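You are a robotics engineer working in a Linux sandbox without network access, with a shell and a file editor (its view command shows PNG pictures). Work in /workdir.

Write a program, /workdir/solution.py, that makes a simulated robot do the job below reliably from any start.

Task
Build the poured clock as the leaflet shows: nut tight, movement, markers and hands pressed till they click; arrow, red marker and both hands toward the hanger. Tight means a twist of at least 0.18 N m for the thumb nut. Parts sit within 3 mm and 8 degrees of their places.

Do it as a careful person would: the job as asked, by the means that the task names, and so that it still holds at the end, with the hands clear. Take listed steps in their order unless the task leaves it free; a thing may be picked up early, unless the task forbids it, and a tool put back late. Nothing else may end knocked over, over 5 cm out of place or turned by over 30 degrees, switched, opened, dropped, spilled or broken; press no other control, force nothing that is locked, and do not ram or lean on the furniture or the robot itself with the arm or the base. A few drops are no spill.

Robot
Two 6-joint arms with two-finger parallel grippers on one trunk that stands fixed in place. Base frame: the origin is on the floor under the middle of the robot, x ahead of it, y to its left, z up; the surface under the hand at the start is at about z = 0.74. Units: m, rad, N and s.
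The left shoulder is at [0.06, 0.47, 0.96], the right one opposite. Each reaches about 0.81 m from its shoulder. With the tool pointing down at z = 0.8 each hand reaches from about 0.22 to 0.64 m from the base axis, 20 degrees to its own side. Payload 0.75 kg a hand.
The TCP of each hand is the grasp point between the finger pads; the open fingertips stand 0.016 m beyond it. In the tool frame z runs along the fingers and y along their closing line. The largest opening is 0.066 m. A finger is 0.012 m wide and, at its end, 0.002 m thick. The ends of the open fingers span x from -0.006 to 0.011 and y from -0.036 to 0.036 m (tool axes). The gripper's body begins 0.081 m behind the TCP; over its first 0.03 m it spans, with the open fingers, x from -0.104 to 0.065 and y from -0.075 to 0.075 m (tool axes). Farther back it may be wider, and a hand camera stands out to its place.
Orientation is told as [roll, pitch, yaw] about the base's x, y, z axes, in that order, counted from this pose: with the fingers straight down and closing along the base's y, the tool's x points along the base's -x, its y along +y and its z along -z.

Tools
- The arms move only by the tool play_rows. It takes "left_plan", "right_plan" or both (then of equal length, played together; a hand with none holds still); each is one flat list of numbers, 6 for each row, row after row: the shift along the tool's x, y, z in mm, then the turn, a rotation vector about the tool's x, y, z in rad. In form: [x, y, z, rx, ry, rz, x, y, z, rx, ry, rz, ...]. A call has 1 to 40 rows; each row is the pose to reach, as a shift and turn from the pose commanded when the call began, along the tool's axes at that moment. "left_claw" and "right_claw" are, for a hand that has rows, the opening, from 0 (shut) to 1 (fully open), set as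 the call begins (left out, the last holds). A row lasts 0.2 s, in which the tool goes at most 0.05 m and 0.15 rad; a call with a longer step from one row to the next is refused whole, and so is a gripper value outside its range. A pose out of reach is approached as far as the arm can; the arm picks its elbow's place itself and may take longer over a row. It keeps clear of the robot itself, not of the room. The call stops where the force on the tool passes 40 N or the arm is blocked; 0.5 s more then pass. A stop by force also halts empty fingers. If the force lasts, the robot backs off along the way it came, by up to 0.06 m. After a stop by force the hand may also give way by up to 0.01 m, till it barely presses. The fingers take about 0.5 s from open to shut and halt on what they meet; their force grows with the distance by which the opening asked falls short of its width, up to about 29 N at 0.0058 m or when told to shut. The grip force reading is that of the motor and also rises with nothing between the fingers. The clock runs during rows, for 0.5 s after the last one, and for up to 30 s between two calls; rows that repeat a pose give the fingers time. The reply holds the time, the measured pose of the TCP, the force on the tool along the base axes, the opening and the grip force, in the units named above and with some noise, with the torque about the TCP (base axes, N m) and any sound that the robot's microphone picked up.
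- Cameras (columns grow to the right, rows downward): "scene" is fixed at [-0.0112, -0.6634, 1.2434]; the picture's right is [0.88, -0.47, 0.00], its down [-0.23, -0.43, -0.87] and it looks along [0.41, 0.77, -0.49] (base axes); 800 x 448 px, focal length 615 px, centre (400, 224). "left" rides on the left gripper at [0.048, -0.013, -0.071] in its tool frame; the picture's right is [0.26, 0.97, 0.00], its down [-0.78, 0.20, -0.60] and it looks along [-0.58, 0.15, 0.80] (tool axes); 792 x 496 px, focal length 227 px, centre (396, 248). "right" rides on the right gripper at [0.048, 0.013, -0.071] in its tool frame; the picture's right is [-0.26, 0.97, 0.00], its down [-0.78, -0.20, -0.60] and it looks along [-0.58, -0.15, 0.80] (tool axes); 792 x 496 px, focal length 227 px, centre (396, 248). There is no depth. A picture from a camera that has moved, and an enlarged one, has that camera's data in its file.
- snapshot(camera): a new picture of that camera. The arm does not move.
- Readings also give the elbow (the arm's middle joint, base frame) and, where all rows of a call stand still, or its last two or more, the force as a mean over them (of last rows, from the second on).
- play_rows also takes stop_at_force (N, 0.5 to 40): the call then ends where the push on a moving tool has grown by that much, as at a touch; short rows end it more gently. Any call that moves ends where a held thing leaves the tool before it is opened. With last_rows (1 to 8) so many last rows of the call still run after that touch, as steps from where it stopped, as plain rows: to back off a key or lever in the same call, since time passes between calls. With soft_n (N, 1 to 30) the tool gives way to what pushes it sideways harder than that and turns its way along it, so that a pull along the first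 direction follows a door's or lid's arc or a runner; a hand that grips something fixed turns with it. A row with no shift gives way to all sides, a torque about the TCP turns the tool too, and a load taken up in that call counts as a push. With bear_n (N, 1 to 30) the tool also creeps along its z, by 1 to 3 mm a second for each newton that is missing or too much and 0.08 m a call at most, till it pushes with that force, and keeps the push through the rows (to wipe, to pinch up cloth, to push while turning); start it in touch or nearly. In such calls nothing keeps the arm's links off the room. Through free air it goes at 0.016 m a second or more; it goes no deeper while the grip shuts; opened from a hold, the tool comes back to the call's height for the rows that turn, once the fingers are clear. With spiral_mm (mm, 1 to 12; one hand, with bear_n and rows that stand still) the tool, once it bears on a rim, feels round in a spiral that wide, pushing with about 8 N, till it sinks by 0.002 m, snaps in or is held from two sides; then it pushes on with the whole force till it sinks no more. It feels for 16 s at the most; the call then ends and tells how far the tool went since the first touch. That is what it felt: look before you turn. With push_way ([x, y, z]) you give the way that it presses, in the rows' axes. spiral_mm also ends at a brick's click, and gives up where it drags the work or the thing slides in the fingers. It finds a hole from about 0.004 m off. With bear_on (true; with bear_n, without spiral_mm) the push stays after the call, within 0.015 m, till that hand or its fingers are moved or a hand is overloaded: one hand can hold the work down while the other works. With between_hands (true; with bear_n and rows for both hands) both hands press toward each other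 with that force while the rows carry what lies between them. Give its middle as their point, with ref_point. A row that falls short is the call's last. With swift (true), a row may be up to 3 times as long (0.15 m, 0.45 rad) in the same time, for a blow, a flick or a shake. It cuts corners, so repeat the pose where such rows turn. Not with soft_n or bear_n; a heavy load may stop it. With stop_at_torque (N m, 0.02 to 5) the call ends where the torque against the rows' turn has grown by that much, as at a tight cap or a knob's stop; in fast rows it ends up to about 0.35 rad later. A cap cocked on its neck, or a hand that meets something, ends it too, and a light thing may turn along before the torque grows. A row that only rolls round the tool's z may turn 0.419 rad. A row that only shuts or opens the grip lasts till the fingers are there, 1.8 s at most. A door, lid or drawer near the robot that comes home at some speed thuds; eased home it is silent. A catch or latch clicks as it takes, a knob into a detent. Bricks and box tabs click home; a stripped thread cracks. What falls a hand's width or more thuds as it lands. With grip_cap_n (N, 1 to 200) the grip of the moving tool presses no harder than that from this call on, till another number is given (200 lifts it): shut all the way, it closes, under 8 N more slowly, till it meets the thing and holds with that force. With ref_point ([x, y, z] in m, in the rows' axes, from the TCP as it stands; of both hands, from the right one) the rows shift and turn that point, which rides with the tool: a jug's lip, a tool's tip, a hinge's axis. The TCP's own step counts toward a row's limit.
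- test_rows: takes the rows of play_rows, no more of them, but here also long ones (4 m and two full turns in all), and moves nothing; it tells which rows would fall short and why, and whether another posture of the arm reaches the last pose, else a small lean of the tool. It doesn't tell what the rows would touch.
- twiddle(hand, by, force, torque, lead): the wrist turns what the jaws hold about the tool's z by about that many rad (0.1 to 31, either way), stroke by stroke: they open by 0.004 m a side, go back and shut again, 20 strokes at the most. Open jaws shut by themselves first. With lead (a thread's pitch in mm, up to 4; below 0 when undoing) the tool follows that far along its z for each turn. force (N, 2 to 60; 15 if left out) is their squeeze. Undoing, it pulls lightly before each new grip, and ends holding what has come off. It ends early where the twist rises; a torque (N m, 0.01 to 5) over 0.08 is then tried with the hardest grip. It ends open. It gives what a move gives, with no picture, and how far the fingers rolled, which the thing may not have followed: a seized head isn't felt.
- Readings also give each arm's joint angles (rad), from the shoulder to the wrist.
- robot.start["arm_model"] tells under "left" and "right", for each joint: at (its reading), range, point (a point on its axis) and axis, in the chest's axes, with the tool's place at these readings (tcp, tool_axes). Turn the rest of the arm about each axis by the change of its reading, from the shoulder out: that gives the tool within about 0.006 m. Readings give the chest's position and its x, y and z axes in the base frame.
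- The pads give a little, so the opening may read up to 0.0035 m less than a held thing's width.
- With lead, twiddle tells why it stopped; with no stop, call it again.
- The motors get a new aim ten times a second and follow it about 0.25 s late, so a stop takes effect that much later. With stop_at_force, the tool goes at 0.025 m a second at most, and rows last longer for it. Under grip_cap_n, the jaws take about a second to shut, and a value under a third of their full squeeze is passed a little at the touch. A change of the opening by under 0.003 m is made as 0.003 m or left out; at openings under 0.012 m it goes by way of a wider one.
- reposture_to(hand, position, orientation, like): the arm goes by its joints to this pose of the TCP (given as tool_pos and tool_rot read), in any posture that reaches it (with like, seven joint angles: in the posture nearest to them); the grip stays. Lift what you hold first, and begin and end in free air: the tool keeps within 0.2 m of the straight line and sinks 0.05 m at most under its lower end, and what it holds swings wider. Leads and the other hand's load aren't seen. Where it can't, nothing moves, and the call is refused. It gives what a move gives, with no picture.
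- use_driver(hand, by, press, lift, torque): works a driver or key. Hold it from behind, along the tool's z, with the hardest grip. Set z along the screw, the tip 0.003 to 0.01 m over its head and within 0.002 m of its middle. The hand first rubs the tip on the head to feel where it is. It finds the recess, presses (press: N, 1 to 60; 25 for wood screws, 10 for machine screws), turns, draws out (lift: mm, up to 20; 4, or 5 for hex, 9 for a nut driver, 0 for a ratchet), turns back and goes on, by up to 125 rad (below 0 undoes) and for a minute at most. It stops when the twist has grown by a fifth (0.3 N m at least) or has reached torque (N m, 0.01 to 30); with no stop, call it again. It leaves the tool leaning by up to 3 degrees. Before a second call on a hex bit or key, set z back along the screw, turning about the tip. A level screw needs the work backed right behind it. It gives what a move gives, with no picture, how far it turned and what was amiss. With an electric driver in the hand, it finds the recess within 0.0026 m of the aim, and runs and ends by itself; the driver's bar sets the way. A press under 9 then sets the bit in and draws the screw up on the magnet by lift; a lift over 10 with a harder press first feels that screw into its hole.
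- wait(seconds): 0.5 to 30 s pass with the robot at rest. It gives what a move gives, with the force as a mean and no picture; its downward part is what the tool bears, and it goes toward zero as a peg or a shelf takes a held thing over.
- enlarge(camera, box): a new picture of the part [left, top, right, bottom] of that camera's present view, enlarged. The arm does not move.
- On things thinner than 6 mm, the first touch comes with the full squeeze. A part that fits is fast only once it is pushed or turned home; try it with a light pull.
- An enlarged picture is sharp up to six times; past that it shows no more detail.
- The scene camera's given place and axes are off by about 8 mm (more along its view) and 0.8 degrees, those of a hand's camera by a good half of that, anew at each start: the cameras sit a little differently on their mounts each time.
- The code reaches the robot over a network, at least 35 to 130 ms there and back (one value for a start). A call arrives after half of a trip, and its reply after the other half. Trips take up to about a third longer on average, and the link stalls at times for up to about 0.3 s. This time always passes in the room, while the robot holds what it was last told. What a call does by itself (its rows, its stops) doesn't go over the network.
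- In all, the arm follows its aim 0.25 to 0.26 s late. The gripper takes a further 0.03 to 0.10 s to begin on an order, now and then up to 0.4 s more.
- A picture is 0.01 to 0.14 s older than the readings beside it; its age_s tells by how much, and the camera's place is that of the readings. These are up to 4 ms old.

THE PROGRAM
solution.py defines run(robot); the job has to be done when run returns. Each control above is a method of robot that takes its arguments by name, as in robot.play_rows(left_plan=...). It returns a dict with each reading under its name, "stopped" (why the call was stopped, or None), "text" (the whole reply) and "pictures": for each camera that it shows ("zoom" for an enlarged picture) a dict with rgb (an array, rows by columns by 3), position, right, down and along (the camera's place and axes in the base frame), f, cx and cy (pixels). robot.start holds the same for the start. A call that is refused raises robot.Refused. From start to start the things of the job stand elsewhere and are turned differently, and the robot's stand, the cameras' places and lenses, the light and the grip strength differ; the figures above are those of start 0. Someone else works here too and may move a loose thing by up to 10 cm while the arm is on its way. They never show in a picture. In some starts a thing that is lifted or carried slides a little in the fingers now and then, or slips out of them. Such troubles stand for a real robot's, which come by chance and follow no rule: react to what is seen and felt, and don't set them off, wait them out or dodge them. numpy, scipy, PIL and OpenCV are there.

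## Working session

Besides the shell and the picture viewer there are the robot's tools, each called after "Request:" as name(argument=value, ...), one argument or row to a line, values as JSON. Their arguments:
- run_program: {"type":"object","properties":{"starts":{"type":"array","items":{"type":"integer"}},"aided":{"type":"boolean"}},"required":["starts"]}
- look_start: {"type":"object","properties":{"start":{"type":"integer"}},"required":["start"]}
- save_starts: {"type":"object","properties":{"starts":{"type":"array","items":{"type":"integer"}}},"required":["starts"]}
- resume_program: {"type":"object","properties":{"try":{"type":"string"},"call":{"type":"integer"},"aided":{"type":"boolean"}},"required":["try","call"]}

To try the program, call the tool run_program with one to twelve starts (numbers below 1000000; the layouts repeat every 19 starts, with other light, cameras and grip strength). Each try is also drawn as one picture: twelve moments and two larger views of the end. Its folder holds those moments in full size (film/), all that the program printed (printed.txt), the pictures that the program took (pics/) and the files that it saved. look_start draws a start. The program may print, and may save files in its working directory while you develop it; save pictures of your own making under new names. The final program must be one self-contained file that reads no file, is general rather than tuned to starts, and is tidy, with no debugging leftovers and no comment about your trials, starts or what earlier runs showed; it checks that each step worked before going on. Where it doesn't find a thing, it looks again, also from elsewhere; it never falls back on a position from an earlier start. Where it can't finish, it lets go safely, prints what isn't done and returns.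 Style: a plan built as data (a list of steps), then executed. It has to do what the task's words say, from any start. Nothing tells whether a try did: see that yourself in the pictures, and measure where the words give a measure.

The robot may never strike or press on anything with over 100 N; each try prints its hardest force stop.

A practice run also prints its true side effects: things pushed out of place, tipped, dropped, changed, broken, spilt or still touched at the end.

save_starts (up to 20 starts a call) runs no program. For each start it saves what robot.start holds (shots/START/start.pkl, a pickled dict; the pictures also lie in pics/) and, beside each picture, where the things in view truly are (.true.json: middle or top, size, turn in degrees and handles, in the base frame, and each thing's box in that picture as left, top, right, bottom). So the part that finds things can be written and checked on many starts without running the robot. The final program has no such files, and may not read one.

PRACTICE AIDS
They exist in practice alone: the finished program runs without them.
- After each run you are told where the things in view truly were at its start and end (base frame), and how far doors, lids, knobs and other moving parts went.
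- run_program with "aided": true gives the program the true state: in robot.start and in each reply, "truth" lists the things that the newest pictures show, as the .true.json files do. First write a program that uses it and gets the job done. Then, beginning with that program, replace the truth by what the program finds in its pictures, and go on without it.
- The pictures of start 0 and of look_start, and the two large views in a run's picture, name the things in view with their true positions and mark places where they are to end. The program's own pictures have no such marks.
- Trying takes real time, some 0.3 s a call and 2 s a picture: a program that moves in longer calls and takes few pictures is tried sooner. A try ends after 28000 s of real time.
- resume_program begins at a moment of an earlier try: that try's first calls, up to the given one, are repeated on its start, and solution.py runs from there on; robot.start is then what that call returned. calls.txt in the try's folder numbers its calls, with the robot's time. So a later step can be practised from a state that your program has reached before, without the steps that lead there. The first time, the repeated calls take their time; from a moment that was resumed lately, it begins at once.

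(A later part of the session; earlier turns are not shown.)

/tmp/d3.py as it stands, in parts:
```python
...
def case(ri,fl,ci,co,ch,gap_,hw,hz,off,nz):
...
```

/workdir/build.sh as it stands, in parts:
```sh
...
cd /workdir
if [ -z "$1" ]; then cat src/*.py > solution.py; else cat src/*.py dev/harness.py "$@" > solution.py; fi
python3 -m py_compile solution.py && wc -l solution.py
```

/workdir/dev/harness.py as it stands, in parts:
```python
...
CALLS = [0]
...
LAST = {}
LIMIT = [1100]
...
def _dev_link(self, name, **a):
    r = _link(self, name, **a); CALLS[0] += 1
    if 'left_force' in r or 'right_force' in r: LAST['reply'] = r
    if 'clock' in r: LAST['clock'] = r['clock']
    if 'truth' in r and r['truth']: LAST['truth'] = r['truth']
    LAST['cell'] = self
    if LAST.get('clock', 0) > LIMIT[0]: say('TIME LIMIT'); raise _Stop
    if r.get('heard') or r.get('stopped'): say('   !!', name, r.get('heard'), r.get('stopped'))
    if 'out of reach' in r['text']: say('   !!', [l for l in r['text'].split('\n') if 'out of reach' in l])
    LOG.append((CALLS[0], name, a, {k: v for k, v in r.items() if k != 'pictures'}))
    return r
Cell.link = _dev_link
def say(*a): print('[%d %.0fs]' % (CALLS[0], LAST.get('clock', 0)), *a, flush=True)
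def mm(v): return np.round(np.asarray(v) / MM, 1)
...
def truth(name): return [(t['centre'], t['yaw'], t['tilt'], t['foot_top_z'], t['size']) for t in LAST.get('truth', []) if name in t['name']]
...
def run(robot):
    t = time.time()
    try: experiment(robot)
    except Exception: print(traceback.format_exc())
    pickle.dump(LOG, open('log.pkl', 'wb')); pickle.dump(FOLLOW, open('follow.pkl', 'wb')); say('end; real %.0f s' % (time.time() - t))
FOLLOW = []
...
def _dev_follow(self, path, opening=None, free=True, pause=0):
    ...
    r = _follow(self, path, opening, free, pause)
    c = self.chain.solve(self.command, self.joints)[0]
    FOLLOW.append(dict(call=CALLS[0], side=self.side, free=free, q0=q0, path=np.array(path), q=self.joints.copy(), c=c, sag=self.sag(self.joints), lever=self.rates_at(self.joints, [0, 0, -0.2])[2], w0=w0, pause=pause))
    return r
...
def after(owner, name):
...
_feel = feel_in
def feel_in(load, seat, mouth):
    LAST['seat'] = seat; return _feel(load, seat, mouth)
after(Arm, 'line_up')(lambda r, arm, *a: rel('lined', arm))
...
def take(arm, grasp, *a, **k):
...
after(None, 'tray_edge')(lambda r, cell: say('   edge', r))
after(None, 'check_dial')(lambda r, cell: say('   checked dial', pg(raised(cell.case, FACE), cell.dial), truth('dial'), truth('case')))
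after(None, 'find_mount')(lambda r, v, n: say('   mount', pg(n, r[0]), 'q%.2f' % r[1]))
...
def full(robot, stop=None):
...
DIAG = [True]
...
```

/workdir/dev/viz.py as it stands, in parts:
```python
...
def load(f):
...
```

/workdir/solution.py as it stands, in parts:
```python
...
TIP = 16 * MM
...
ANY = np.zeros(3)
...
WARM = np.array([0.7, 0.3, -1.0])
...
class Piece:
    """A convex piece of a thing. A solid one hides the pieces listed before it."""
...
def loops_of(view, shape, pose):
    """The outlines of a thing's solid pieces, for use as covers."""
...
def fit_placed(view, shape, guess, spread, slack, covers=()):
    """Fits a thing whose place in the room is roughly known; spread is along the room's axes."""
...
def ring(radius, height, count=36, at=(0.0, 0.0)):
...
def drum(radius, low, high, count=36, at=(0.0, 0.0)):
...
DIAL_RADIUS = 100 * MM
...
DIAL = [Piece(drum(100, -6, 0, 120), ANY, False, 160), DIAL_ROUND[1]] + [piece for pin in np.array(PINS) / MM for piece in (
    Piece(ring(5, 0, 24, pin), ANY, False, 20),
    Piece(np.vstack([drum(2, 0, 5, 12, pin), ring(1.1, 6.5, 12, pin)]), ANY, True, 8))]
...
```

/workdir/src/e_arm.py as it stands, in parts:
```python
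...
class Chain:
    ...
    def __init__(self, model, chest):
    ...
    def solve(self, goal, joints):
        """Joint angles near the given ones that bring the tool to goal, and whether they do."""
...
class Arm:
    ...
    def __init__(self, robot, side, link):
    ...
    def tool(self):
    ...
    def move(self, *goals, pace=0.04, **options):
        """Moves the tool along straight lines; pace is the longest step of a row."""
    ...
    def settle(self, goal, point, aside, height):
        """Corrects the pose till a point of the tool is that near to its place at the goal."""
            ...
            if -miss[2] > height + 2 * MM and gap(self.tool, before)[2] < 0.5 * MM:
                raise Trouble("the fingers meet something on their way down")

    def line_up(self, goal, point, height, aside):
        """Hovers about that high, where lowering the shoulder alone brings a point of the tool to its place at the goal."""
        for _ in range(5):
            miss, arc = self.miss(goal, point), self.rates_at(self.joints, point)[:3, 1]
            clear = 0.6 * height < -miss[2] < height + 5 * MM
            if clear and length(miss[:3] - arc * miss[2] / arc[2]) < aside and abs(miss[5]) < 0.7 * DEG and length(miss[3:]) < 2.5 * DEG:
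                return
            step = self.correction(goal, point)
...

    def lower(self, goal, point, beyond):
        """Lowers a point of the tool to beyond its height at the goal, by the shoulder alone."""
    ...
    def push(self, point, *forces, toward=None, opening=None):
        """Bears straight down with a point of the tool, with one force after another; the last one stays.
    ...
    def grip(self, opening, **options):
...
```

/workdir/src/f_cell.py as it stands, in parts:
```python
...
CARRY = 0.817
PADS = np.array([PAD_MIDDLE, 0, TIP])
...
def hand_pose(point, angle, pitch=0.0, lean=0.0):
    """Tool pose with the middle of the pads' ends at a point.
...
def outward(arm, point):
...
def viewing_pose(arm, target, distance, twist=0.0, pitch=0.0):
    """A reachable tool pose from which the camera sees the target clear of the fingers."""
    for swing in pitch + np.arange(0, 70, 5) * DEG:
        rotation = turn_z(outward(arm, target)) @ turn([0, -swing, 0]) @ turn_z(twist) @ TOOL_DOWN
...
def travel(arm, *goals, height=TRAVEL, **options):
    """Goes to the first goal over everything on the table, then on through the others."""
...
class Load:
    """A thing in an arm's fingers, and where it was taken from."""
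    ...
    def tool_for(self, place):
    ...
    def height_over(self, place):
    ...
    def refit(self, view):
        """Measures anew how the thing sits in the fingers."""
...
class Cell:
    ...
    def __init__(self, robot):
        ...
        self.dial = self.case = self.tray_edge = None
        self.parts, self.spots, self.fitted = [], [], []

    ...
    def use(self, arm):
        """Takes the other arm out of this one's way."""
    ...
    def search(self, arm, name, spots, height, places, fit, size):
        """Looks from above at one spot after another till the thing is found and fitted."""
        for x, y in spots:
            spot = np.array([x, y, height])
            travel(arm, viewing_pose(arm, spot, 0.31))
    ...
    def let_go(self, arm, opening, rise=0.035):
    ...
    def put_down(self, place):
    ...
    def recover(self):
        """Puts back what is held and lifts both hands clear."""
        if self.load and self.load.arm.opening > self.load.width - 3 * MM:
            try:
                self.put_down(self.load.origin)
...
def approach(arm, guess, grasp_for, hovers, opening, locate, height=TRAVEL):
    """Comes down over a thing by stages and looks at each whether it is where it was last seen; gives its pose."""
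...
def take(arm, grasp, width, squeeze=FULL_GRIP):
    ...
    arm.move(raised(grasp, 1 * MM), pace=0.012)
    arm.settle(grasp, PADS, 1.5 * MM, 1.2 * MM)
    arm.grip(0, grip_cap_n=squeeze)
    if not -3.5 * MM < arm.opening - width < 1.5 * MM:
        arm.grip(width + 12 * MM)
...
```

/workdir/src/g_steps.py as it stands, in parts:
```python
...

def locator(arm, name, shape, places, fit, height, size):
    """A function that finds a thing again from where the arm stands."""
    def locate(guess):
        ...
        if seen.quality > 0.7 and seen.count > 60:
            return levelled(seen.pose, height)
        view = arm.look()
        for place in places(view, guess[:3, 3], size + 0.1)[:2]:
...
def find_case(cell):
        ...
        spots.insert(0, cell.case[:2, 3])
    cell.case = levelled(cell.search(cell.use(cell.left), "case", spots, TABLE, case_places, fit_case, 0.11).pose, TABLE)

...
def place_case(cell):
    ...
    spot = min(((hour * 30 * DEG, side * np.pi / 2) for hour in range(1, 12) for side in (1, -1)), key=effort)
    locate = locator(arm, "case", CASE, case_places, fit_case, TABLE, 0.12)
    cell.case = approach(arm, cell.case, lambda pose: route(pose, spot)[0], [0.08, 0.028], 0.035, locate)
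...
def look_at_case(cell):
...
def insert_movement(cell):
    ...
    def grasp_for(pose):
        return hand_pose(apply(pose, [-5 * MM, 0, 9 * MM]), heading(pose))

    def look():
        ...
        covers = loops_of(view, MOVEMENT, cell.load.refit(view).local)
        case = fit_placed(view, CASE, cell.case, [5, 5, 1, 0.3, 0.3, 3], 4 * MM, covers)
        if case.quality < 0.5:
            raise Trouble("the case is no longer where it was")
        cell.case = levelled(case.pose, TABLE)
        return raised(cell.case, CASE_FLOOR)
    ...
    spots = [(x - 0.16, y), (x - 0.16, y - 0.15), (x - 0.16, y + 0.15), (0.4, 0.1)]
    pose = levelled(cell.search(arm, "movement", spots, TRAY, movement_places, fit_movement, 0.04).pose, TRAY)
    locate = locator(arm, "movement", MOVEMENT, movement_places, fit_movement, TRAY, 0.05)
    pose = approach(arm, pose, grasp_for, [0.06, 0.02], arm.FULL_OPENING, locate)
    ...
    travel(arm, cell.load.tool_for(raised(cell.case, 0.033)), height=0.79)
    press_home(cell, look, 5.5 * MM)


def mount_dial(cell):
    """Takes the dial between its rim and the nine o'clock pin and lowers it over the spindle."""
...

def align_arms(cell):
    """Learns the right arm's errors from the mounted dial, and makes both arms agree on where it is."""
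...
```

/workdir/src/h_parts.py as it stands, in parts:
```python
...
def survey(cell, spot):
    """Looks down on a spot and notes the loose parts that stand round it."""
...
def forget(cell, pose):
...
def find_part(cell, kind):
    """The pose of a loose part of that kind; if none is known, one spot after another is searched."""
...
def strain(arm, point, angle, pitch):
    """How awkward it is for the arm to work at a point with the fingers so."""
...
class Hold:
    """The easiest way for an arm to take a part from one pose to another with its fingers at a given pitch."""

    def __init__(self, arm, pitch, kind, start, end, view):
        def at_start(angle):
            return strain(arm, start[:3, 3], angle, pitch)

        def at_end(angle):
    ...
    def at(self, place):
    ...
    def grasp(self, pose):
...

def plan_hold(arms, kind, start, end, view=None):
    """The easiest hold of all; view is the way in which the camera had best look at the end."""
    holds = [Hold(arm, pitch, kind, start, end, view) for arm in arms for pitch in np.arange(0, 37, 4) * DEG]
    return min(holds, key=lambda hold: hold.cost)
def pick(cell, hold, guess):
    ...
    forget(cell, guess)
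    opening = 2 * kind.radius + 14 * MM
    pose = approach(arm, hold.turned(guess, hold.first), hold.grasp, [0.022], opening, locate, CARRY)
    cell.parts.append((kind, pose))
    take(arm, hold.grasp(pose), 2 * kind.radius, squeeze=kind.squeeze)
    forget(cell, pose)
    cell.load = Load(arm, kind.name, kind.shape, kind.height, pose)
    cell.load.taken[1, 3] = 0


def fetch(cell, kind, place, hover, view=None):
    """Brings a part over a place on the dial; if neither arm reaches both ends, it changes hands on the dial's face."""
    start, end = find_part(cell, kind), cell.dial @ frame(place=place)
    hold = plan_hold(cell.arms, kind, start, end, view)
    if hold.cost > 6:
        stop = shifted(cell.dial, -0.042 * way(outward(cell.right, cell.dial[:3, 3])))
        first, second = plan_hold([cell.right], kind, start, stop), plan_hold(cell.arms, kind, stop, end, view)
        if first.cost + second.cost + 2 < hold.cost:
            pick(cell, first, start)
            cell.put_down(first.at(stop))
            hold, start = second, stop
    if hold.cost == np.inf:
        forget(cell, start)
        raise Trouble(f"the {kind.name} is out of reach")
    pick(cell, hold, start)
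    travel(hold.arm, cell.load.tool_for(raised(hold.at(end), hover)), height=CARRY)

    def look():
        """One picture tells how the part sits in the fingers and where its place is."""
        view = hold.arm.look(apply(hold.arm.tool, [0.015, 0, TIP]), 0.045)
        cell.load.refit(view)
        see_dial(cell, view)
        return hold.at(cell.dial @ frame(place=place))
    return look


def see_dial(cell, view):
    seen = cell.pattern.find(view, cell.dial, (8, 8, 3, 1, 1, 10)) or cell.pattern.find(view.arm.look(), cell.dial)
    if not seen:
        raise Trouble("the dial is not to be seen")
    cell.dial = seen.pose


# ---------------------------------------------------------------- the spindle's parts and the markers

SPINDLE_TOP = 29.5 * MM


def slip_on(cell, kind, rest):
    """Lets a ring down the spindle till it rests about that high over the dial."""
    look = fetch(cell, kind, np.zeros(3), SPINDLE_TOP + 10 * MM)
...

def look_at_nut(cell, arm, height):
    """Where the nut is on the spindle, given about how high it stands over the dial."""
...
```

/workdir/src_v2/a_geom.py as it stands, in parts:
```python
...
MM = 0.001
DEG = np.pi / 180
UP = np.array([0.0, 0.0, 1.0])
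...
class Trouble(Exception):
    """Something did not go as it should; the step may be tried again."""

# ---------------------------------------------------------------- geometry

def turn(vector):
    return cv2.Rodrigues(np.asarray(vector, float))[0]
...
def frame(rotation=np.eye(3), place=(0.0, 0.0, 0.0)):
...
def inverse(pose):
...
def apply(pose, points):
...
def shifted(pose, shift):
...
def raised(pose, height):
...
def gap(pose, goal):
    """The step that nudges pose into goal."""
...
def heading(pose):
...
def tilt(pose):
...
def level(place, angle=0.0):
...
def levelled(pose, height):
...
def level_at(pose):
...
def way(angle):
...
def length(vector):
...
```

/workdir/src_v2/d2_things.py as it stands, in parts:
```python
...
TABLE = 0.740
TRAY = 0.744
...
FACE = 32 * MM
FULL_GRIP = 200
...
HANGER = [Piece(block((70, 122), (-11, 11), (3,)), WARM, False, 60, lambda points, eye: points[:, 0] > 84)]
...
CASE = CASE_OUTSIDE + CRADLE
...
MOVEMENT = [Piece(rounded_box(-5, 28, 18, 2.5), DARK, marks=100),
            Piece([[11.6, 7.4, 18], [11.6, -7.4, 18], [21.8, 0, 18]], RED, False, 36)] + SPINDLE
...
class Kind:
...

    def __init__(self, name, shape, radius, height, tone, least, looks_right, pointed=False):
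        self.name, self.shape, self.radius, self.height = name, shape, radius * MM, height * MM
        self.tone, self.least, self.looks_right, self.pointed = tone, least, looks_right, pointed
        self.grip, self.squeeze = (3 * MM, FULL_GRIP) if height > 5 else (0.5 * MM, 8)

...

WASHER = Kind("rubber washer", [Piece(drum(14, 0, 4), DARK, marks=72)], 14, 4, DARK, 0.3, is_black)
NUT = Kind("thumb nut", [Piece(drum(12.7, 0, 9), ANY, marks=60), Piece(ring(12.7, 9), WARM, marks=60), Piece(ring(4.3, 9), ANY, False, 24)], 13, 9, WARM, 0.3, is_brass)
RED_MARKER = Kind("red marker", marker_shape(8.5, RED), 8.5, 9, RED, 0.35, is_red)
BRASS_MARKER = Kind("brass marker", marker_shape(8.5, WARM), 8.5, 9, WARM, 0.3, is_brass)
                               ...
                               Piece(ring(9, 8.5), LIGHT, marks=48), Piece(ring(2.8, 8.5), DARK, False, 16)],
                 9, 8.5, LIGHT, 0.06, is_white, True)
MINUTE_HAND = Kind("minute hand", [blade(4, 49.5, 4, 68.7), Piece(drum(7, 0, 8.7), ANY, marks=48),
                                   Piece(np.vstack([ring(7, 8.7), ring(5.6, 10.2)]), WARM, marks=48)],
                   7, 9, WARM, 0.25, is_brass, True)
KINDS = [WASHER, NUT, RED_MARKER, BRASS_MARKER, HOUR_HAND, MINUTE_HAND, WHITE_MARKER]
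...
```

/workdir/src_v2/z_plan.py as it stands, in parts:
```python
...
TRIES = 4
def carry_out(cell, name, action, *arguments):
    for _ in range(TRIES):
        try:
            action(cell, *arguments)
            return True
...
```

```bash
cd /workdir && python3 - <<'E'
import pickle,numpy as np
for s in (1,3,7):
    L=pickle.load(open(f'runs/030_start{s}/log.pkl','rb'))
    idx=[i for i,l in enumerate(L) if l[3].get('stopped')]
    print(s,[(L[i][0],L[i][3]['stopped']) for i in idx])
    if idx:
        i=idx[0]
        for l in L[i-8:i+3]:
            r=l[3]
            if 'left_tool_pos' in r: print(l[0],l[1],len(l[2].get('left_plan',[]))//6,r['clock'],r['left_tool_pos'],r['left_force'],r['left_width'],r['left_gripper_force'],r.get('heard'))
            else:
                t=[t for t in r.get('truth',[]) if 'dial' in t['name'] and 'stand' not in t['name']]
                print(l[0],l[1],[(x['name'],x['centre'],x['tilt'],x['foot_top_z']) for x in t][:1])
        print([x for x in L[i][3]['text'].split('\n') if not x.startswith(('left','right','chest','truth'))])
E
```

```text
1 [(114, 'stopped in row 8 (left hand): the held thing left the tool; the commanded pose is now the measured one')]
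106 play_rows 1 119.6 [0.4907, 0.3908, 0.8275] [3.9, 0.3, -3.6] 0.0399 0.0 None
107 play_rows 2 120.6 [0.4896, 0.3912, 0.8098] [-3.5, 0.6, 2.6] 0.0399 0.0 None
108 play_rows 1 121.5 [0.489, 0.3912, 0.8088] [-2.4, 0.3, 0.3] 0.0243 32.7 None
109 play_rows 3 122.7 [0.4893, 0.3913, 0.8427] [-0.7, -1.0, -6.7] 0.0243 32.5 None
110 snapshot [('poured dial', [0.487, 0.299, 0.829], 3, [0.816, 0.842])]
111 play_rows 14 126.4 [0.2873, 0.0687, 0.8347] [-3.6, 6.5, -0.5] 0.0243 32.7 None
112 snapshot [('poured dial', [0.321, -0.019, 0.816], 1, [0.806, 0.826])]
113 play_rows 1 127.5 [0.2896, 0.0675, 0.8237] [-0.3, 1.3, 1.0] 0.0243 32.9 None
114 play_rows 8 130.1 [0.2892, 0.0699, 0.7932] [1.4, 0.0, 0.1] 0.0 25.6 None
115 reposture_to 0 130.9 [0.2892, 0.0699, 0.7932] [0.5, -0.7, -0.7] 0.0 25.8 None
116 play_rows 1 131.8 [0.2887, 0.0695, 0.7932] [0.2, -2.1, -0.1] 0.03 0.2 None
['clock: 130.1', 'stopped in row 8 (left hand): the held thing left the tool; the commanded pose is now the measured one']
3 [(68, 'stopped in row 8 (left hand): the held thing left the tool; the commanded pose is now the measured one')]
60 play_rows 1 84.6 [0.4851, 0.5107, 0.8113] [0.7, 0.0, -6.3] 0.04 0.0 None
61 play_rows 1 85.6 [0.4856, 0.5112, 0.8116] [3.0, 0.7, -0.2] 0.0245 32.9 None
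62 play_rows 3 86.8 [0.4855, 0.5111, 0.8461] [-0.6, 0.2, -6.3] 0.0245 32.9 None
63 snapshot [('poured dial', [0.472, 0.415, 0.827], 0, [0.817, 0.836])]
64 play_rows 15 90.7 [0.2924, 0.1442, 0.8421] [-3.4, 5.7, -0.3] 0.0245 33.3 None
65 snapshot [('poured dial', [0.32, 0.059, 0.821], 1, [0.811, 0.83])]
66 play_rows 1 91.8 [0.2975, 0.1433, 0.8288] [0.5, -0.1, 1.4] 0.0245 32.9 None
67 play_rows 1 92.5 [0.2977, 0.1429, 0.8287] [-0.1, 0.6, -1.6] 0.0245 32.6 None
68 play_rows 8 95.1 [0.2968, 0.1461, 0.796] [-1.3, 0.5, 0.3] 0.0 26.1 None
69 reposture_to 0 95.9 [0.2968, 0.1461, 0.796] [-0.3, 1.7, -0.5] 0.0 26.2 None
70 play_rows 1 96.8 [0.2967, 0.1466, 0.7958] [0.6, 0.6, 0.0] 0.0299 0.0 None
['clock: 95.1', 'stopped in row 8 (left hand): the held thing left the tool; the commanded pose is now the measured one']
7 []
```

```bash
cd /workdir && python3 - <<'E'
import json,glob,numpy as np
names=set()
for s in range(19):
    T={}
    for f in glob.glob(f'shots/{s}/**/*.true.json',recursive=True):
        d=json.load(open(f))
        things=d if isinstance(d,list) else d.get('things',d)
        for t in things: T[t['name']]=t
    names|=set(T)
    if s==0: 
        for n,t in T.items(): print(n,{k:t[k] for k in t if k not in('name','box')})
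    nut=[t for n,t in T.items() if 'nut' in n]
    trays=[t for n,t in T.items() if 'tray' in n]
    print(s,[(t['centre'],t['foot_top_z']) for t in nut],[(t['name'][:9],t['centre'][:2],t['size'][:2],t['yaw']) for t in trays])
print(sorted(names))
E
```

```text
clock case {'centre': [0.391, 0.11, 0.753], 'size': [0.15, 0.197, 0.026], 'yaw': -78.0, 'tilt': 0, 'foot_top_z': [0.74, 0.766]}
poured dial {'centre': [0.447, 0.381, 0.792], 'size': [0.2, 0.2, 0.017], 'yaw': -81.0, 'tilt': 0, 'foot_top_z': [0.784, 0.801]}
rubber washer {'centre': [0.442, -0.126, 0.754], 'size': [0.028, 0.028, 0.004], 'yaw': 89.0, 'tilt': 0, 'foot_top_z': [0.752, 0.756]}
clock movement {'centre': [0.291, 0.356, 0.771], 'size': [0.056, 0.056, 0.054], 'yaw': -81.0, 'tilt': 0, 'foot_top_z': [0.744, 0.797]}
thumb nut {'centre': [0.496, -0.149, 0.748], 'size': [0.026, 0.026, 0.009], 'yaw': -31.0, 'tilt': 0, 'foot_top_z': [0.744, 0.753]}
twelve marker {'centre': [0.285, -0.224, 0.75], 'size': [0.017, 0.017, 0.011], 'yaw': 89.0, 'tilt': 0, 'foot_top_z': [0.744, 0.755]}
hour marker {'centre': [0.337, -0.121, 0.75], 'size': [0.013, 0.013, 0.011], 'yaw': 89.0, 'tilt': 0, 'foot_top_z': [0.744, 0.755]}
quarter marker {'centre': [0.384, -0.278, 0.75], 'size': [0.017, 0.017, 0.011], 'yaw': 89.0, 'tilt': 0, 'foot_top_z': [0.744, 0.755]}
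0 [([0.496, -0.149, 0.748], [0.744, 0.753])] []
1 [([0.727, -0.268, 0.744], [0.74, 0.749])] []
2 [([0.59, -0.119, 0.748], [0.744, 0.753])] []
3 [([0.615, -0.159, 0.744], [0.74, 0.749])] []
4 [([0.577, -0.1, 0.744], [0.74, 0.749])] []
5 [([0.636, -0.156, 0.744], [0.74, 0.749])] []
6 [([0.726, -0.256, 0.744], [0.74, 0.749])] []
7 [([0.572, -0.064, 0.744], [0.74, 0.749])] []
8 [([0.625, -0.067, 0.744], [0.74, 0.749])] []
9 [([0.671, -0.161, 0.744], [0.74, 0.749])] []
10 [([0.72, -0.243, 0.744], [0.74, 0.749])] []
11 [([0.6, -0.14, 0.744], [0.74, 0.749])] []
12 [([0.531, -0.196, 0.748], [0.744, 0.753])] []
13 [([0.567, -0.21, 0.744], [0.74, 0.749])] []
14 [([0.583, -0.077, 0.748], [0.744, 0.753])] []
15 [([0.505, -0.111, 0.748], [0.744, 0.753])] []
16 [([0.575, -0.115, 0.744], [0.74, 0.749])] []
17 [([0.644, -0.147, 0.744], [0.74, 0.749])] []
18 [([0.547, -0.071, 0.748], [0.744, 0.753])] []
['clock case', 'clock movement', 'hour marker', 'poured dial', 'quarter marker', 'rubber washer', 'thumb nut', 'twelve marker']
```

```bash
cd /workdir && ls shots/0 shots/0/pics && python3 - <<'E'
import json,glob,numpy as np,cv2
tiles=[]
for s in range(19):
    f=glob.glob(f'shots/{s}/**/*scene.true.json',recursive=True)[0]
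    d=json.load(open(f)); things=d if isinstance(d,list) else d.get('things',d)
    t=[t for t in things if 'nut' in t['name']]
    im=cv2.imread(f.replace('.true.json','.png'))
    j=json.load(open(f.replace('.true.json','.json')))
    if t:
        b=t[0]['box']; cx,cy=(b[0]+b[2])//2,(b[1]+b[3])//2
    else: cx,cy=700,300
    im=cv2.copyMakeBorder(im,80,80,80,80,cv2.BORDER_CONSTANT)
    c=im[int(cy)+80-40:int(cy)+80+40,int(cx)+80-50:int(cx)+80+50]
    c=cv2.resize(c,None,fx=2.6,fy=2.6,interpolation=cv2.INTER_CUBIC); cv2.putText(c,str(s),(4,20),0,0.7,(0,0,255),2)
    tiles.append(c)
tiles.append(tiles[0]*0)
cv2.imwrite('pics/m.png',np.vstack([np.hstack(tiles[i:i+5]) for i in range(0,20,5)]))
E
```

```text
shots/0:
pics
start.pkl

shots/0/pics:
000_left.json
000_left.png
000_left.true.json
000_right.json
000_right.png
000_right.true.json
000_scene.json
000_scene.png
000_scene.true.json
```

View /workdir/pics/m.png

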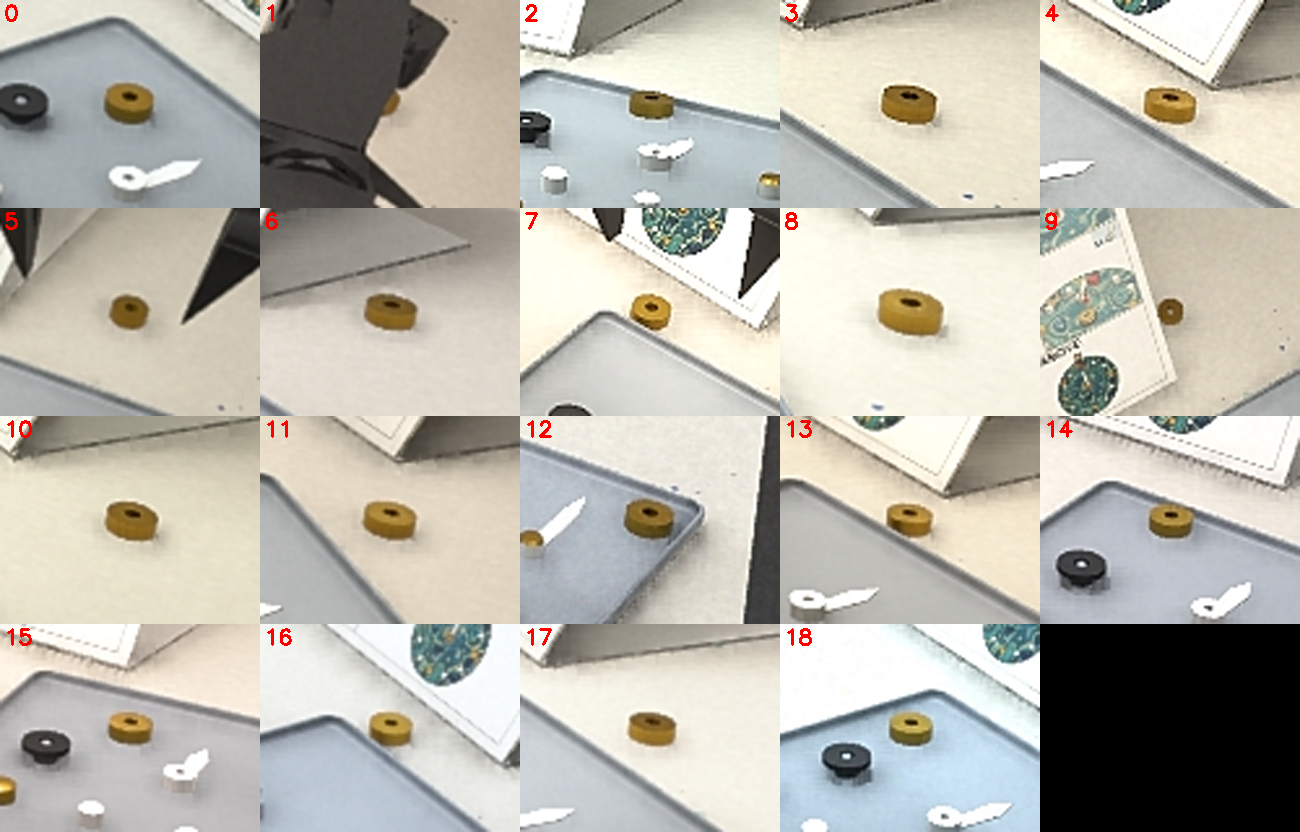

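```bash
cd /workdir && rm -rf src_v3 && cp -r src src_v3 && python3 - <<'E'
import re
def sub(path, old, new, count=1):
    s=open(path).read()
    assert old in s, (path, old)
    open(path,'w').write(s.replace(old,new,count))

# ---- arm
sub('src/e_arm.py','''        """Hovers about that high, where lowering the shoulder alone brings a point of the tool to its place at the goal."""
        for _ in range(5):''','''        """Hovers about that high, where lowering the shoulder alone brings a point of the tool to its place at the goal."""
        for attempt in range(9):''')
sub('src/e_arm.py','''            if clear and length(miss[:3] - arc * miss[2] / arc[2]) < aside and abs(miss[5]) < 0.7 * DEG and length(miss[3:]) < 2.5 * DEG:
                return''','''            true = length(miss[:3] - arc * miss[2] / arc[2]) < aside * (1 + attempt / 12)
            if clear and true and abs(miss[5]) < 0.7 * DEG and length(miss[3:]) < 2.5 * DEG:
                return''')
sub('src/e_arm.py','''                raise Trouble("the fingers meet something on their way down")''','''                raise Snag("the fingers meet something on their way down")''')
sub('src/a_geom.py','''

# ---------------------------------------------------------------- geometry''','''

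class Snag(Trouble):
    """The fingers were stopped by something beside the thing that they were to take."""


# ---------------------------------------------------------------- geometry''')

# ---- cell
sub('src/f_cell.py','''    for swing in pitch + np.arange(0, 70, 5) * DEG:''','''    for swing in sorted(np.arange(0, 70, 5) * DEG, key=lambda swing: abs(swing - pitch)):''')
sub('src/f_cell.py','''        self.parts, self.spots, self.fitted = [], [], []''','''        self.parts, self.spots, self.snags = [], [], []
        self.fallen = None''')
sub('src/f_cell.py','''        for x, y in spots:
            spot = np.array([x, y, height])''','''        for x, y in spots if self.fallen is None else [self.fallen[:2, 3], *spots]:
            spot = np.array([x, y, height])''')
sub('src/f_cell.py','''        """Puts back what is held and lifts both hands clear."""
        if self.load and self.load.arm.opening > self.load.width - 3 * MM:
''','''        """Puts back what is held, or notes where it was lost, and lifts both hands clear."""
        if self.load and self.load.arm.opening < self.load.width - 3 * MM:
            self.fallen = self.load.pose
        elif self.load:
''')
sub('src/f_cell.py','''    arm.settle(grasp, PADS, 1.5 * MM, 1.2 * MM)
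    arm.grip(0, grip_cap_n=squeeze)''','''    arm.settle(grasp, PADS, 1.5 * MM, 1.2 * MM)
    arm.push(PADS, 0)
    arm.grip(0, grip_cap_n=squeeze)''')
s=open('src/f_cell.py').read()
i=s.index('def feel_in(')
s=s[:i]+'''def feel_in(load, seat, mouth, aside):
    """Lowers the load onto a pin or socket whose mouth is that high over the seat; lifts it off again unless it sinks in."""
    arm, goal = load.arm, load.tool_for(shifted(seat, mouth * UP + aside))
    arm.line_up(goal, load.point, 3 * MM, 0.5 * MM)
    arm.lower(goal, load.point, 4 * MM)
    if load.height_over(seat) > mouth - 2.8 * MM and length(arm.miss(goal, load.point)[:2]) < 2 * MM:
        arm.push(load.point, 4, 8, toward=goal)
    if load.height_over(seat) < mouth - 2 * MM:
        return True
    arm.lower(goal, load.point, -6 * MM)
    return False


def press_home(cell, look, mouth):
    """Feels the load into its seat, presses it till it clicks and lets go; look gives the seat's pose."""
    load, arm, clicks = cell.load, cell.load.arm, cell.clicks

    def press(point, *forces):
        for force in forces:
            arm.push(point, 0.3 * force, 0.65 * force, force, force, 0.5 * force, 0)
            if cell.clicks > clicks:
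                return True
        return False

    for attempt in range(16):
        seat = look()
        aside = 0.4 * MM * np.sqrt(max(attempt - 2, 0)) * way(2.4 * attempt)
        if feel_in(load, seat, mouth, aside) or cell.clicks > clicks:
            break
    else:
        raise Trouble(f"the {load.name} does not find its seat")
    clicked, top = press(load.point, 20, 28), raised(levelled(load.pose, seat[2, 3]), load.height + 1 * MM)
    cell.let_go(arm, load.width + 14 * MM, 0.035 if clicked else load.height + 8 * MM)
    if not clicked:
        corner = PADS + [np.clip(-0.04 * arm.tool[2, 0], -5 * MM, 5 * MM), 0, 0]
        goal = shifted(arm.tool, top[:3, 3] - apply(arm.tool, corner))
        arm.grip(load.width / 2)
        arm.line_up(goal, corner, 4 * MM, 1 * MM)
        arm.lower(goal, corner, 4 * MM)
        clicked = press(corner, 22, 32)
        arm.move(raised(arm.tool, 0.03), pace=0.02)
    if not clicked:
        raise Trouble(f"the {load.name} does not click home")


def rocking(arm, place, high, low):
    """Poses from one height over a place down to another, to and fro, so that a hole slips over the spindle's steps."""
    heights = np.linspace(high, low, 7)
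    sway = 2.5 * MM * way(outward(arm, place[:3, 3]))
    return [shifted(place, height * UP + side * sway) for height, side in zip(heights, (0, 1, -1, 1, -1, 1, 0))]
'''
open('src/f_cell.py','w').write(s)

# ---- steps
sub('src/g_steps.py','''def locator(arm, name, shape, places, fit, height, size):''','''def locator(arm, name, shape, places, fit, size):''')
sub('src/g_steps.py','''            return levelled(seen.pose, height)
        view = arm.look()''','''            return level_at(seen.pose)
        view = arm.look()''')
sub('src/g_steps.py','''                return levelled(seen.pose, height)
        raise''','''                return level_at(seen.pose)
        raise''')
sub('src/g_steps.py','''    cell.case = levelled(cell.search(cell.use(cell.left), "case", spots, TABLE, case_places, fit_case, 0.11).pose, TABLE)''','''    cell.case = level_at(cell.search(cell.use(cell.left), "case", spots, TABLE, case_places, fit_case, 0.11).pose)''')
sub('src/g_steps.py','''case_places, fit_case, TABLE, 0.12)''','''case_places, fit_case, 0.12)''',5)
sub('src/g_steps.py','''        case = fit_placed(view, CASE, cell.case, [5, 5, 1, 0.3, 0.3, 3], 4 * MM, covers)
        if case.quality < 0.5:
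            raise Trouble("the case is no longer where it was")
        cell.case = levelled(case.pose, TABLE)''','''        case = fit_placed(view, CASE, cell.case, [5, 5, 3, 0.3, 0.3, 3], 4 * MM, covers)
        if case.quality < 0.5:
            raise Trouble("the case is no longer where it was")
        cell.case = level_at(case.pose)''')
sub('src/g_steps.py','''    pose = levelled(cell.search(arm, "movement", spots, TRAY, movement_places, fit_movement, 0.04).pose, TRAY)
    locate = locator(arm, "movement", MOVEMENT, movement_places, fit_movement, TRAY, 0.05)''','''    if cell.troubled:
        look_at_case(cell)
    pose = level_at(cell.search(arm, "movement", spots, TRAY, movement_places, fit_movement, 0.04).pose)
    locate = locator(arm, "movement", MOVEMENT, movement_places, fit_movement, 0.05)''')
sub('src/g_steps.py','''apply(pose, [-5 * MM, 0, 9 * MM])''','''apply(pose, [-5 * MM, 0, 11 * MM])''')
sub('src/g_steps.py','''    press_home(cell, look, 5.5 * MM)''','''    press_home(cell, look, 6.7 * MM)''')
s=open('src/g_steps.py').read()
i=s.index('def mount_dial('); j=s.index('def align_arms(')
s=s[:i]+'''def look_at_dial(cell, arm):
    """Finds the dial again by its pattern, wherever it has got to."""
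    def fit(view, place):
        return cell.pattern.find(view, level(place, heading(cell.dial)), (20, 20, 20, 8, 8, 30))

    place = cell.dial[:3, 3]
    travel(cell.use(arm), viewing_pose(arm, apply(cell.dial, [0.02, 0, 0]), 0.22))
    seen = fit(arm.look(apply(cell.dial, [0.015, 0, 0]), 0.125), place)
    if not seen:
        spots = [place[:2], cell.case[:2, 3], (0.42, 0.25), (0.45, 0.40)]
        seen = cell.search(arm, "dial", spots, TABLE + FACE, dial_places, fit, DIAL_RADIUS)
    cell.dial = seen.pose
    return seen.view


def dial_lies_right(cell):
    """The dial lies flat only with its key in the case's notch, and then its twelve points to the hanger."""
    view = look_at_dial(cell, cell.left)
    if length((cell.dial - cell.case)[:2, 3]) > 0.03:
        return False
    under = level([*cell.dial[:2, 3], cell.case[2, 3]], heading(cell.case))
    rim = loops_of(view, [Piece(drum(100, -6, 0, 72))], inverse(view.pose) @ cell.dial)
    hanger = fit_placed(view, HANGER, under, [0.5, 0.5, 0.5, 0.2, 0.2, 5], 5 * MM, rim)
    cell.case = level_at(hanger.pose) if hanger.quality > 0.6 else under
    miss = gap(cell.dial, raised(cell.case, FACE))
    return abs(miss[2]) < 4 * MM and tilt(cell.dial) < 1.1 * DEG and abs(miss[5]) < 5 * DEG


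def mount_dial(cell):
    """Takes the dial between its rim and the nine o'clock pin and lowers it over the spindle."""
    arm = cell.use(cell.left)

    def grasp_for(pose):
        return hand_pose(apply(pose, [0, 87.7 * MM, -1.6 * MM]), heading(pose), lean=-18 * DEG)

    def find(guess, *spread):
        seen = cell.pattern.find(arm.look(), guess, *spread)
        if not seen:
            raise Trouble("the dial is not where it should be")
        cell.dial = seen.pose
        return seen

    def carry(*places, **options):
        arm.move(*map(load.tool_for, places), **options)
        load.held = find(load.pose, (5, 5, 5, 5, 5, 5)).in_hand

    if cell.troubled and dial_lies_right(cell):
        return
    if length((cell.dial - cell.case)[:2, 3]) > 0.17:
        look_at_case(cell)
    seat = raised(cell.case, FACE)
    start = approach(arm, cell.dial, grasp_for, [0.05, 0.016], 0.04, lambda guess: find(guess).pose)
    take(arm, grasp_for(start), 26 * MM)
    cell.load = load = Load(arm, "dial", DIAL, 0.0, start)
    carry(levelled(start, max(start[2, 3] + 0.035, seat[2, 3] + 0.052)), pace=0.015)
    carry(raised(seat, 0.052), pace=0.03)
    for _ in range(4):
        arm.line_up(load.tool_for(raised(seat, 0.033)), load.point, 5 * MM, 0.6 * MM)
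        carry(*rocking(arm, seat, 15 * MM, 9.5 * MM), pace=0.004, free=False)
        if load.height_over(seat) < 11.8 * MM:
            break
        carry(raised(seat, 0.04), pace=0.01)
    else:
        raise Trouble("the dial does not go over the spindle")
    carry(raised(seat, -2 * MM), pace=0.003, free=False)
    cell.let_go(arm, 0.04, 0.05)
    if not dial_lies_right(cell):
        raise Trouble("the dial does not lie right on the case")


'''+s[j:]
open('src/g_steps.py','w').write(s)
sub('src/f_cell.py','''        self.fallen = None''','''        self.troubled, self.fallen = False, None''')
sub('src/z_plan.py','''    for _ in range(TRIES):
        try:
            action(cell, *arguments)''','''    cell.fallen = None
    for attempt in range(TRIES):
        try:
            cell.troubled = attempt > 0
            action(cell, *arguments)''')

# ---- parts
sub('src/d2_things.py','''least, looks_right, pointed=False):''','''least, looks_right, grip=3, pointed=False):''')
sub('src/d2_things.py','''        self.grip, self.squeeze = (3 * MM, FULL_GRIP) if height > 5 else (0.5 * MM, 8)''','''        self.grip, self.squeeze = grip * MM, FULL_GRIP if height > 5 else 8''')
sub('src/d2_things.py','''DARK, 0.3, is_black)''','''DARK, 0.3, is_black, 0.5)''')
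sub('src/d2_things.py','''Piece(ring(4.3, 9), ANY, False, 24)], 13, 9, WARM, 0.3, is_brass)''','''Piece(ring(4.3, 9), ANY, False, 24)],
           13, 9, WARM, 0.3, is_brass, 5.5)''')
sub('src/d2_things.py','''is_white, True)''','''is_white, pointed=True)''')
sub('src/d2_things.py','''is_brass, True)''','''is_brass, pointed=True)''')
sub('src/h_parts.py','''    def __init__(self, arm, pitch, kind, start, end, view):
        def at_start(angle):
            return strain(arm, start[:3, 3], angle, pitch)
''','''    def __init__(self, arm, pitch, kind, start, end, view, snags):
        def at_start(angle):
            return strain(arm, start[:3, 3], angle, pitch) + sum(3 * np.cos(angle - snag) ** 8 for snag in snags)
''')
sub('src/h_parts.py','''def plan_hold(arms, kind, start, end, view=None):
    """The easiest hold of all; view is the way in which the camera had best look at the end."""
    holds = [Hold(arm, pitch, kind, start, end, view) for''','''def plan_hold(cell, arms, kind, start, end, view=None):
    """The easiest hold of all; view is the way in which the camera had best look at the end."""
    snags = [angle for place, angle in cell.snags if length((place - start)[:2, 3]) < 0.02]
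    holds = [Hold(arm, pitch, kind, start, end, view, snags) for''')
sub('src/h_parts.py','''plan_hold(cell.arms,''','''plan_hold(cell, cell.arms,''',5)
sub('src/h_parts.py','''plan_hold([cell.right],''','''plan_hold(cell, [cell.right],''',5)
sub('src/h_parts.py','''    opening = 2 * kind.radius + 14 * MM
''','''    opening = 2 * kind.radius + 11 * MM
''')
sub('src/h_parts.py','''    take(arm, hold.grasp(pose), 2 * kind.radius, squeeze=kind.squeeze)
''','''    try:
        take(arm, hold.grasp(pose), 2 * kind.radius, squeeze=kind.squeeze)
    except Snag:
        cell.snags.append((pose, hold.first))
        raise
''')
s=open('src/h_parts.py').read()
i=s.index('def fetch('); j=s.index('def look_at_nut(')
s=s[:i]+'''def fetch(cell, kind, place, hover, view=None):
    """Brings a part over a place on the dial; if neither arm reaches both ends, it changes hands on the dial's face."""
    if cell.troubled:
        look_at_dial(cell, cell.right)
    if cell.fallen is not None:
        cell.spots.append(np.array([*cell.fallen[:2, 3], TRAY]))
        cell.fallen = None
        survey(cell, cell.spots[-1])
    start, end = find_part(cell, kind), cell.dial @ frame(place=place)
    hold = plan_hold(cell, cell.arms, kind, start, end, view)
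    if hold.cost > 6:
        stop = shifted(cell.dial, -0.042 * way(outward(cell.right, cell.dial[:3, 3])))
        first, second = plan_hold(cell, [cell.right], kind, start, stop), plan_hold(cell, cell.arms, kind, stop, end, view)
        if first.cost + second.cost + 2 < hold.cost:
            pick(cell, first, start)
            cell.put_down(first.at(stop))
            hold, start = second, stop
    if hold.cost == np.inf:
        forget(cell, start)
        raise Trouble(f"the {kind.name} is out of reach")
    pick(cell, hold, start)

    def look():
        """One picture tells how the part sits in the fingers and where its place is."""
        for _ in range(3):
            seat = hold.at(cell.dial @ frame(place=place))
            if length((cell.load.pose - seat)[:2, 3]) > 10 * MM:
                travel(hold.arm, cell.load.tool_for(raised(seat, hover)), height=CARRY)
            view = hold.arm.look(apply(hold.arm.tool, [0.015, 0, TIP]), 0.045)
            cell.load.refit(view)
            see_dial(cell, view)
            seat = hold.at(cell.dial @ frame(place=place))
            if length((cell.load.pose - seat)[:2, 3]) < 10 * MM:
                return seat
        raise Trouble("the clock does not stay in its place")
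    return look


def see_dial(cell, view):
    seen = cell.pattern.find(view, cell.dial, (8, 8, 3, 1, 1, 10)) or cell.pattern.find(view.arm.look(), cell.dial)
    if not seen:
        raise Trouble("the dial is not to be seen")
    cell.dial = seen.pose


# ---------------------------------------------------------------- the spindle's parts and the markers

SPINDLE_TOP = 29.5 * MM


def height_on_spindle(cell, arm, kind, heights):
    """Where a ring is on the spindle, given at which heights over the dial it may be; None if it is not there."""
    view = arm.look(cell.dial[:3, 3], 0.055)
    see_dial(cell, view)
    fits = [fit_placed(view, kind.shape, raised(cell.dial, height), [0.8, 0.8, 3, 1, 1, 1], 2 * MM) for height in heights]
    seen = max(fits, key=lambda fit: fit.quality)
    return seen.pose[:3, 3] if seen.quality > 0.5 else None


def slip_on(cell, kind, rest):
    """Lets a ring down the spindle till it rests about that high over the dial."""
    look = fetch(cell, kind, np.zeros(3), SPINDLE_TOP + 10 * MM)
    load, arm = cell.load, cell.load.arm
    for _ in range(5):
        seat = look()
        arm.line_up(load.tool_for(raised(seat, SPINDLE_TOP)), load.point, 4 * MM, 0.6 * MM)
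        arm.move(load.tool_for(raised(seat, max(rest - 7 * MM, 1 * MM))), pace=0.004, free=False)
        if load.height_over(seat) < max(rest + 4 * MM, 12 * MM):
            break
        arm.move(raised(arm.tool, SPINDLE_TOP + 6 * MM - load.height_over(seat)), pace=0.01)
    else:
        raise Trouble(f"the {kind.name} does not go down the spindle")
    cell.let_go(arm, load.width + 14 * MM)
    height_on_spindle(cell, arm, kind, rest + np.array([0, 3, 6]) * MM)


'''+s[j:]
open('src/h_parts.py','w').write(s)

# ---- harness
sub('dev/harness.py',"def say(*a): print('[%d %.0fs]' % (CALLS[0], LAST.get('clock', 0)), *a, flush=True)",
"""_print = print
_LOGF = [None]
def say(*a):
    if _LOGF[0] is None: _LOGF[0] = open('log.txt', 'w')
    _print('[%d %.0fs]' % (CALLS[0], LAST.get('clock', 0)), *a, flush=True, file=_LOGF[0])
def print(*a):
    say('>>>>', *a); _print('[%d]' % CALLS[0], ' '.join(map(str, a))[:130], flush=True)""")
sub('dev/harness.py',"except Exception: print(traceback.format_exc())","except Exception: say(traceback.format_exc()); _print(traceback.format_exc()[-400:])")
sub('dev/harness.py',"say('end; real %.0f s' % (time.time() - t))","print('end; sim %.0f real %.0f s' % (LAST.get('clock', 0), time.time() - t))")
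sub('dev/harness.py',"    c = self.chain.solve(self.command, self.joints)[0]\n","    if self.command is None: return r\n    c = self.chain.solve(self.command, self.joints)[0]\n")
sub('dev/harness.py',"""def feel_in(load, seat, mouth):
    LAST['seat'] = seat; return _feel(load, seat, mouth)""","""def feel_in(load, seat, mouth, aside):
    LAST['seat'] = seat; r = _feel(load, seat, mouth, aside); say('    PECK', load.name, r); return r""")
sub('dev/harness.py',"after(None, 'check_dial')(lambda r, cell: say('   checked dial', ","after(None, 'height_on_spindle')(lambda r, cell, arm, kind, h: say('   on spindle', kind.name, None if r is None else mm(r - cell.dial[:3, 3]), truth(kind.name)))\nafter(None, 'dial_lies_right')(lambda r, cell: say('   checked dial', r, ")
sub('dev/harness.py',"if LAST.get('clock', 0) > LIMIT[0]: say('TIME LIMIT')","if LAST.get('clock', 0) > LIMIT[0]: print('TIME LIMIT')")
E
cat > dev/x.py <<'E'
def experiment(robot):
    DIAG[0] = False; LIMIT[0] = 1100
    full(robot)
E
./build.sh dev/x.py; python3 -m pyflakes solution.py 2>&1 | head
```

```text
2055 solution.py
python3.13: No module named pyflakes
```

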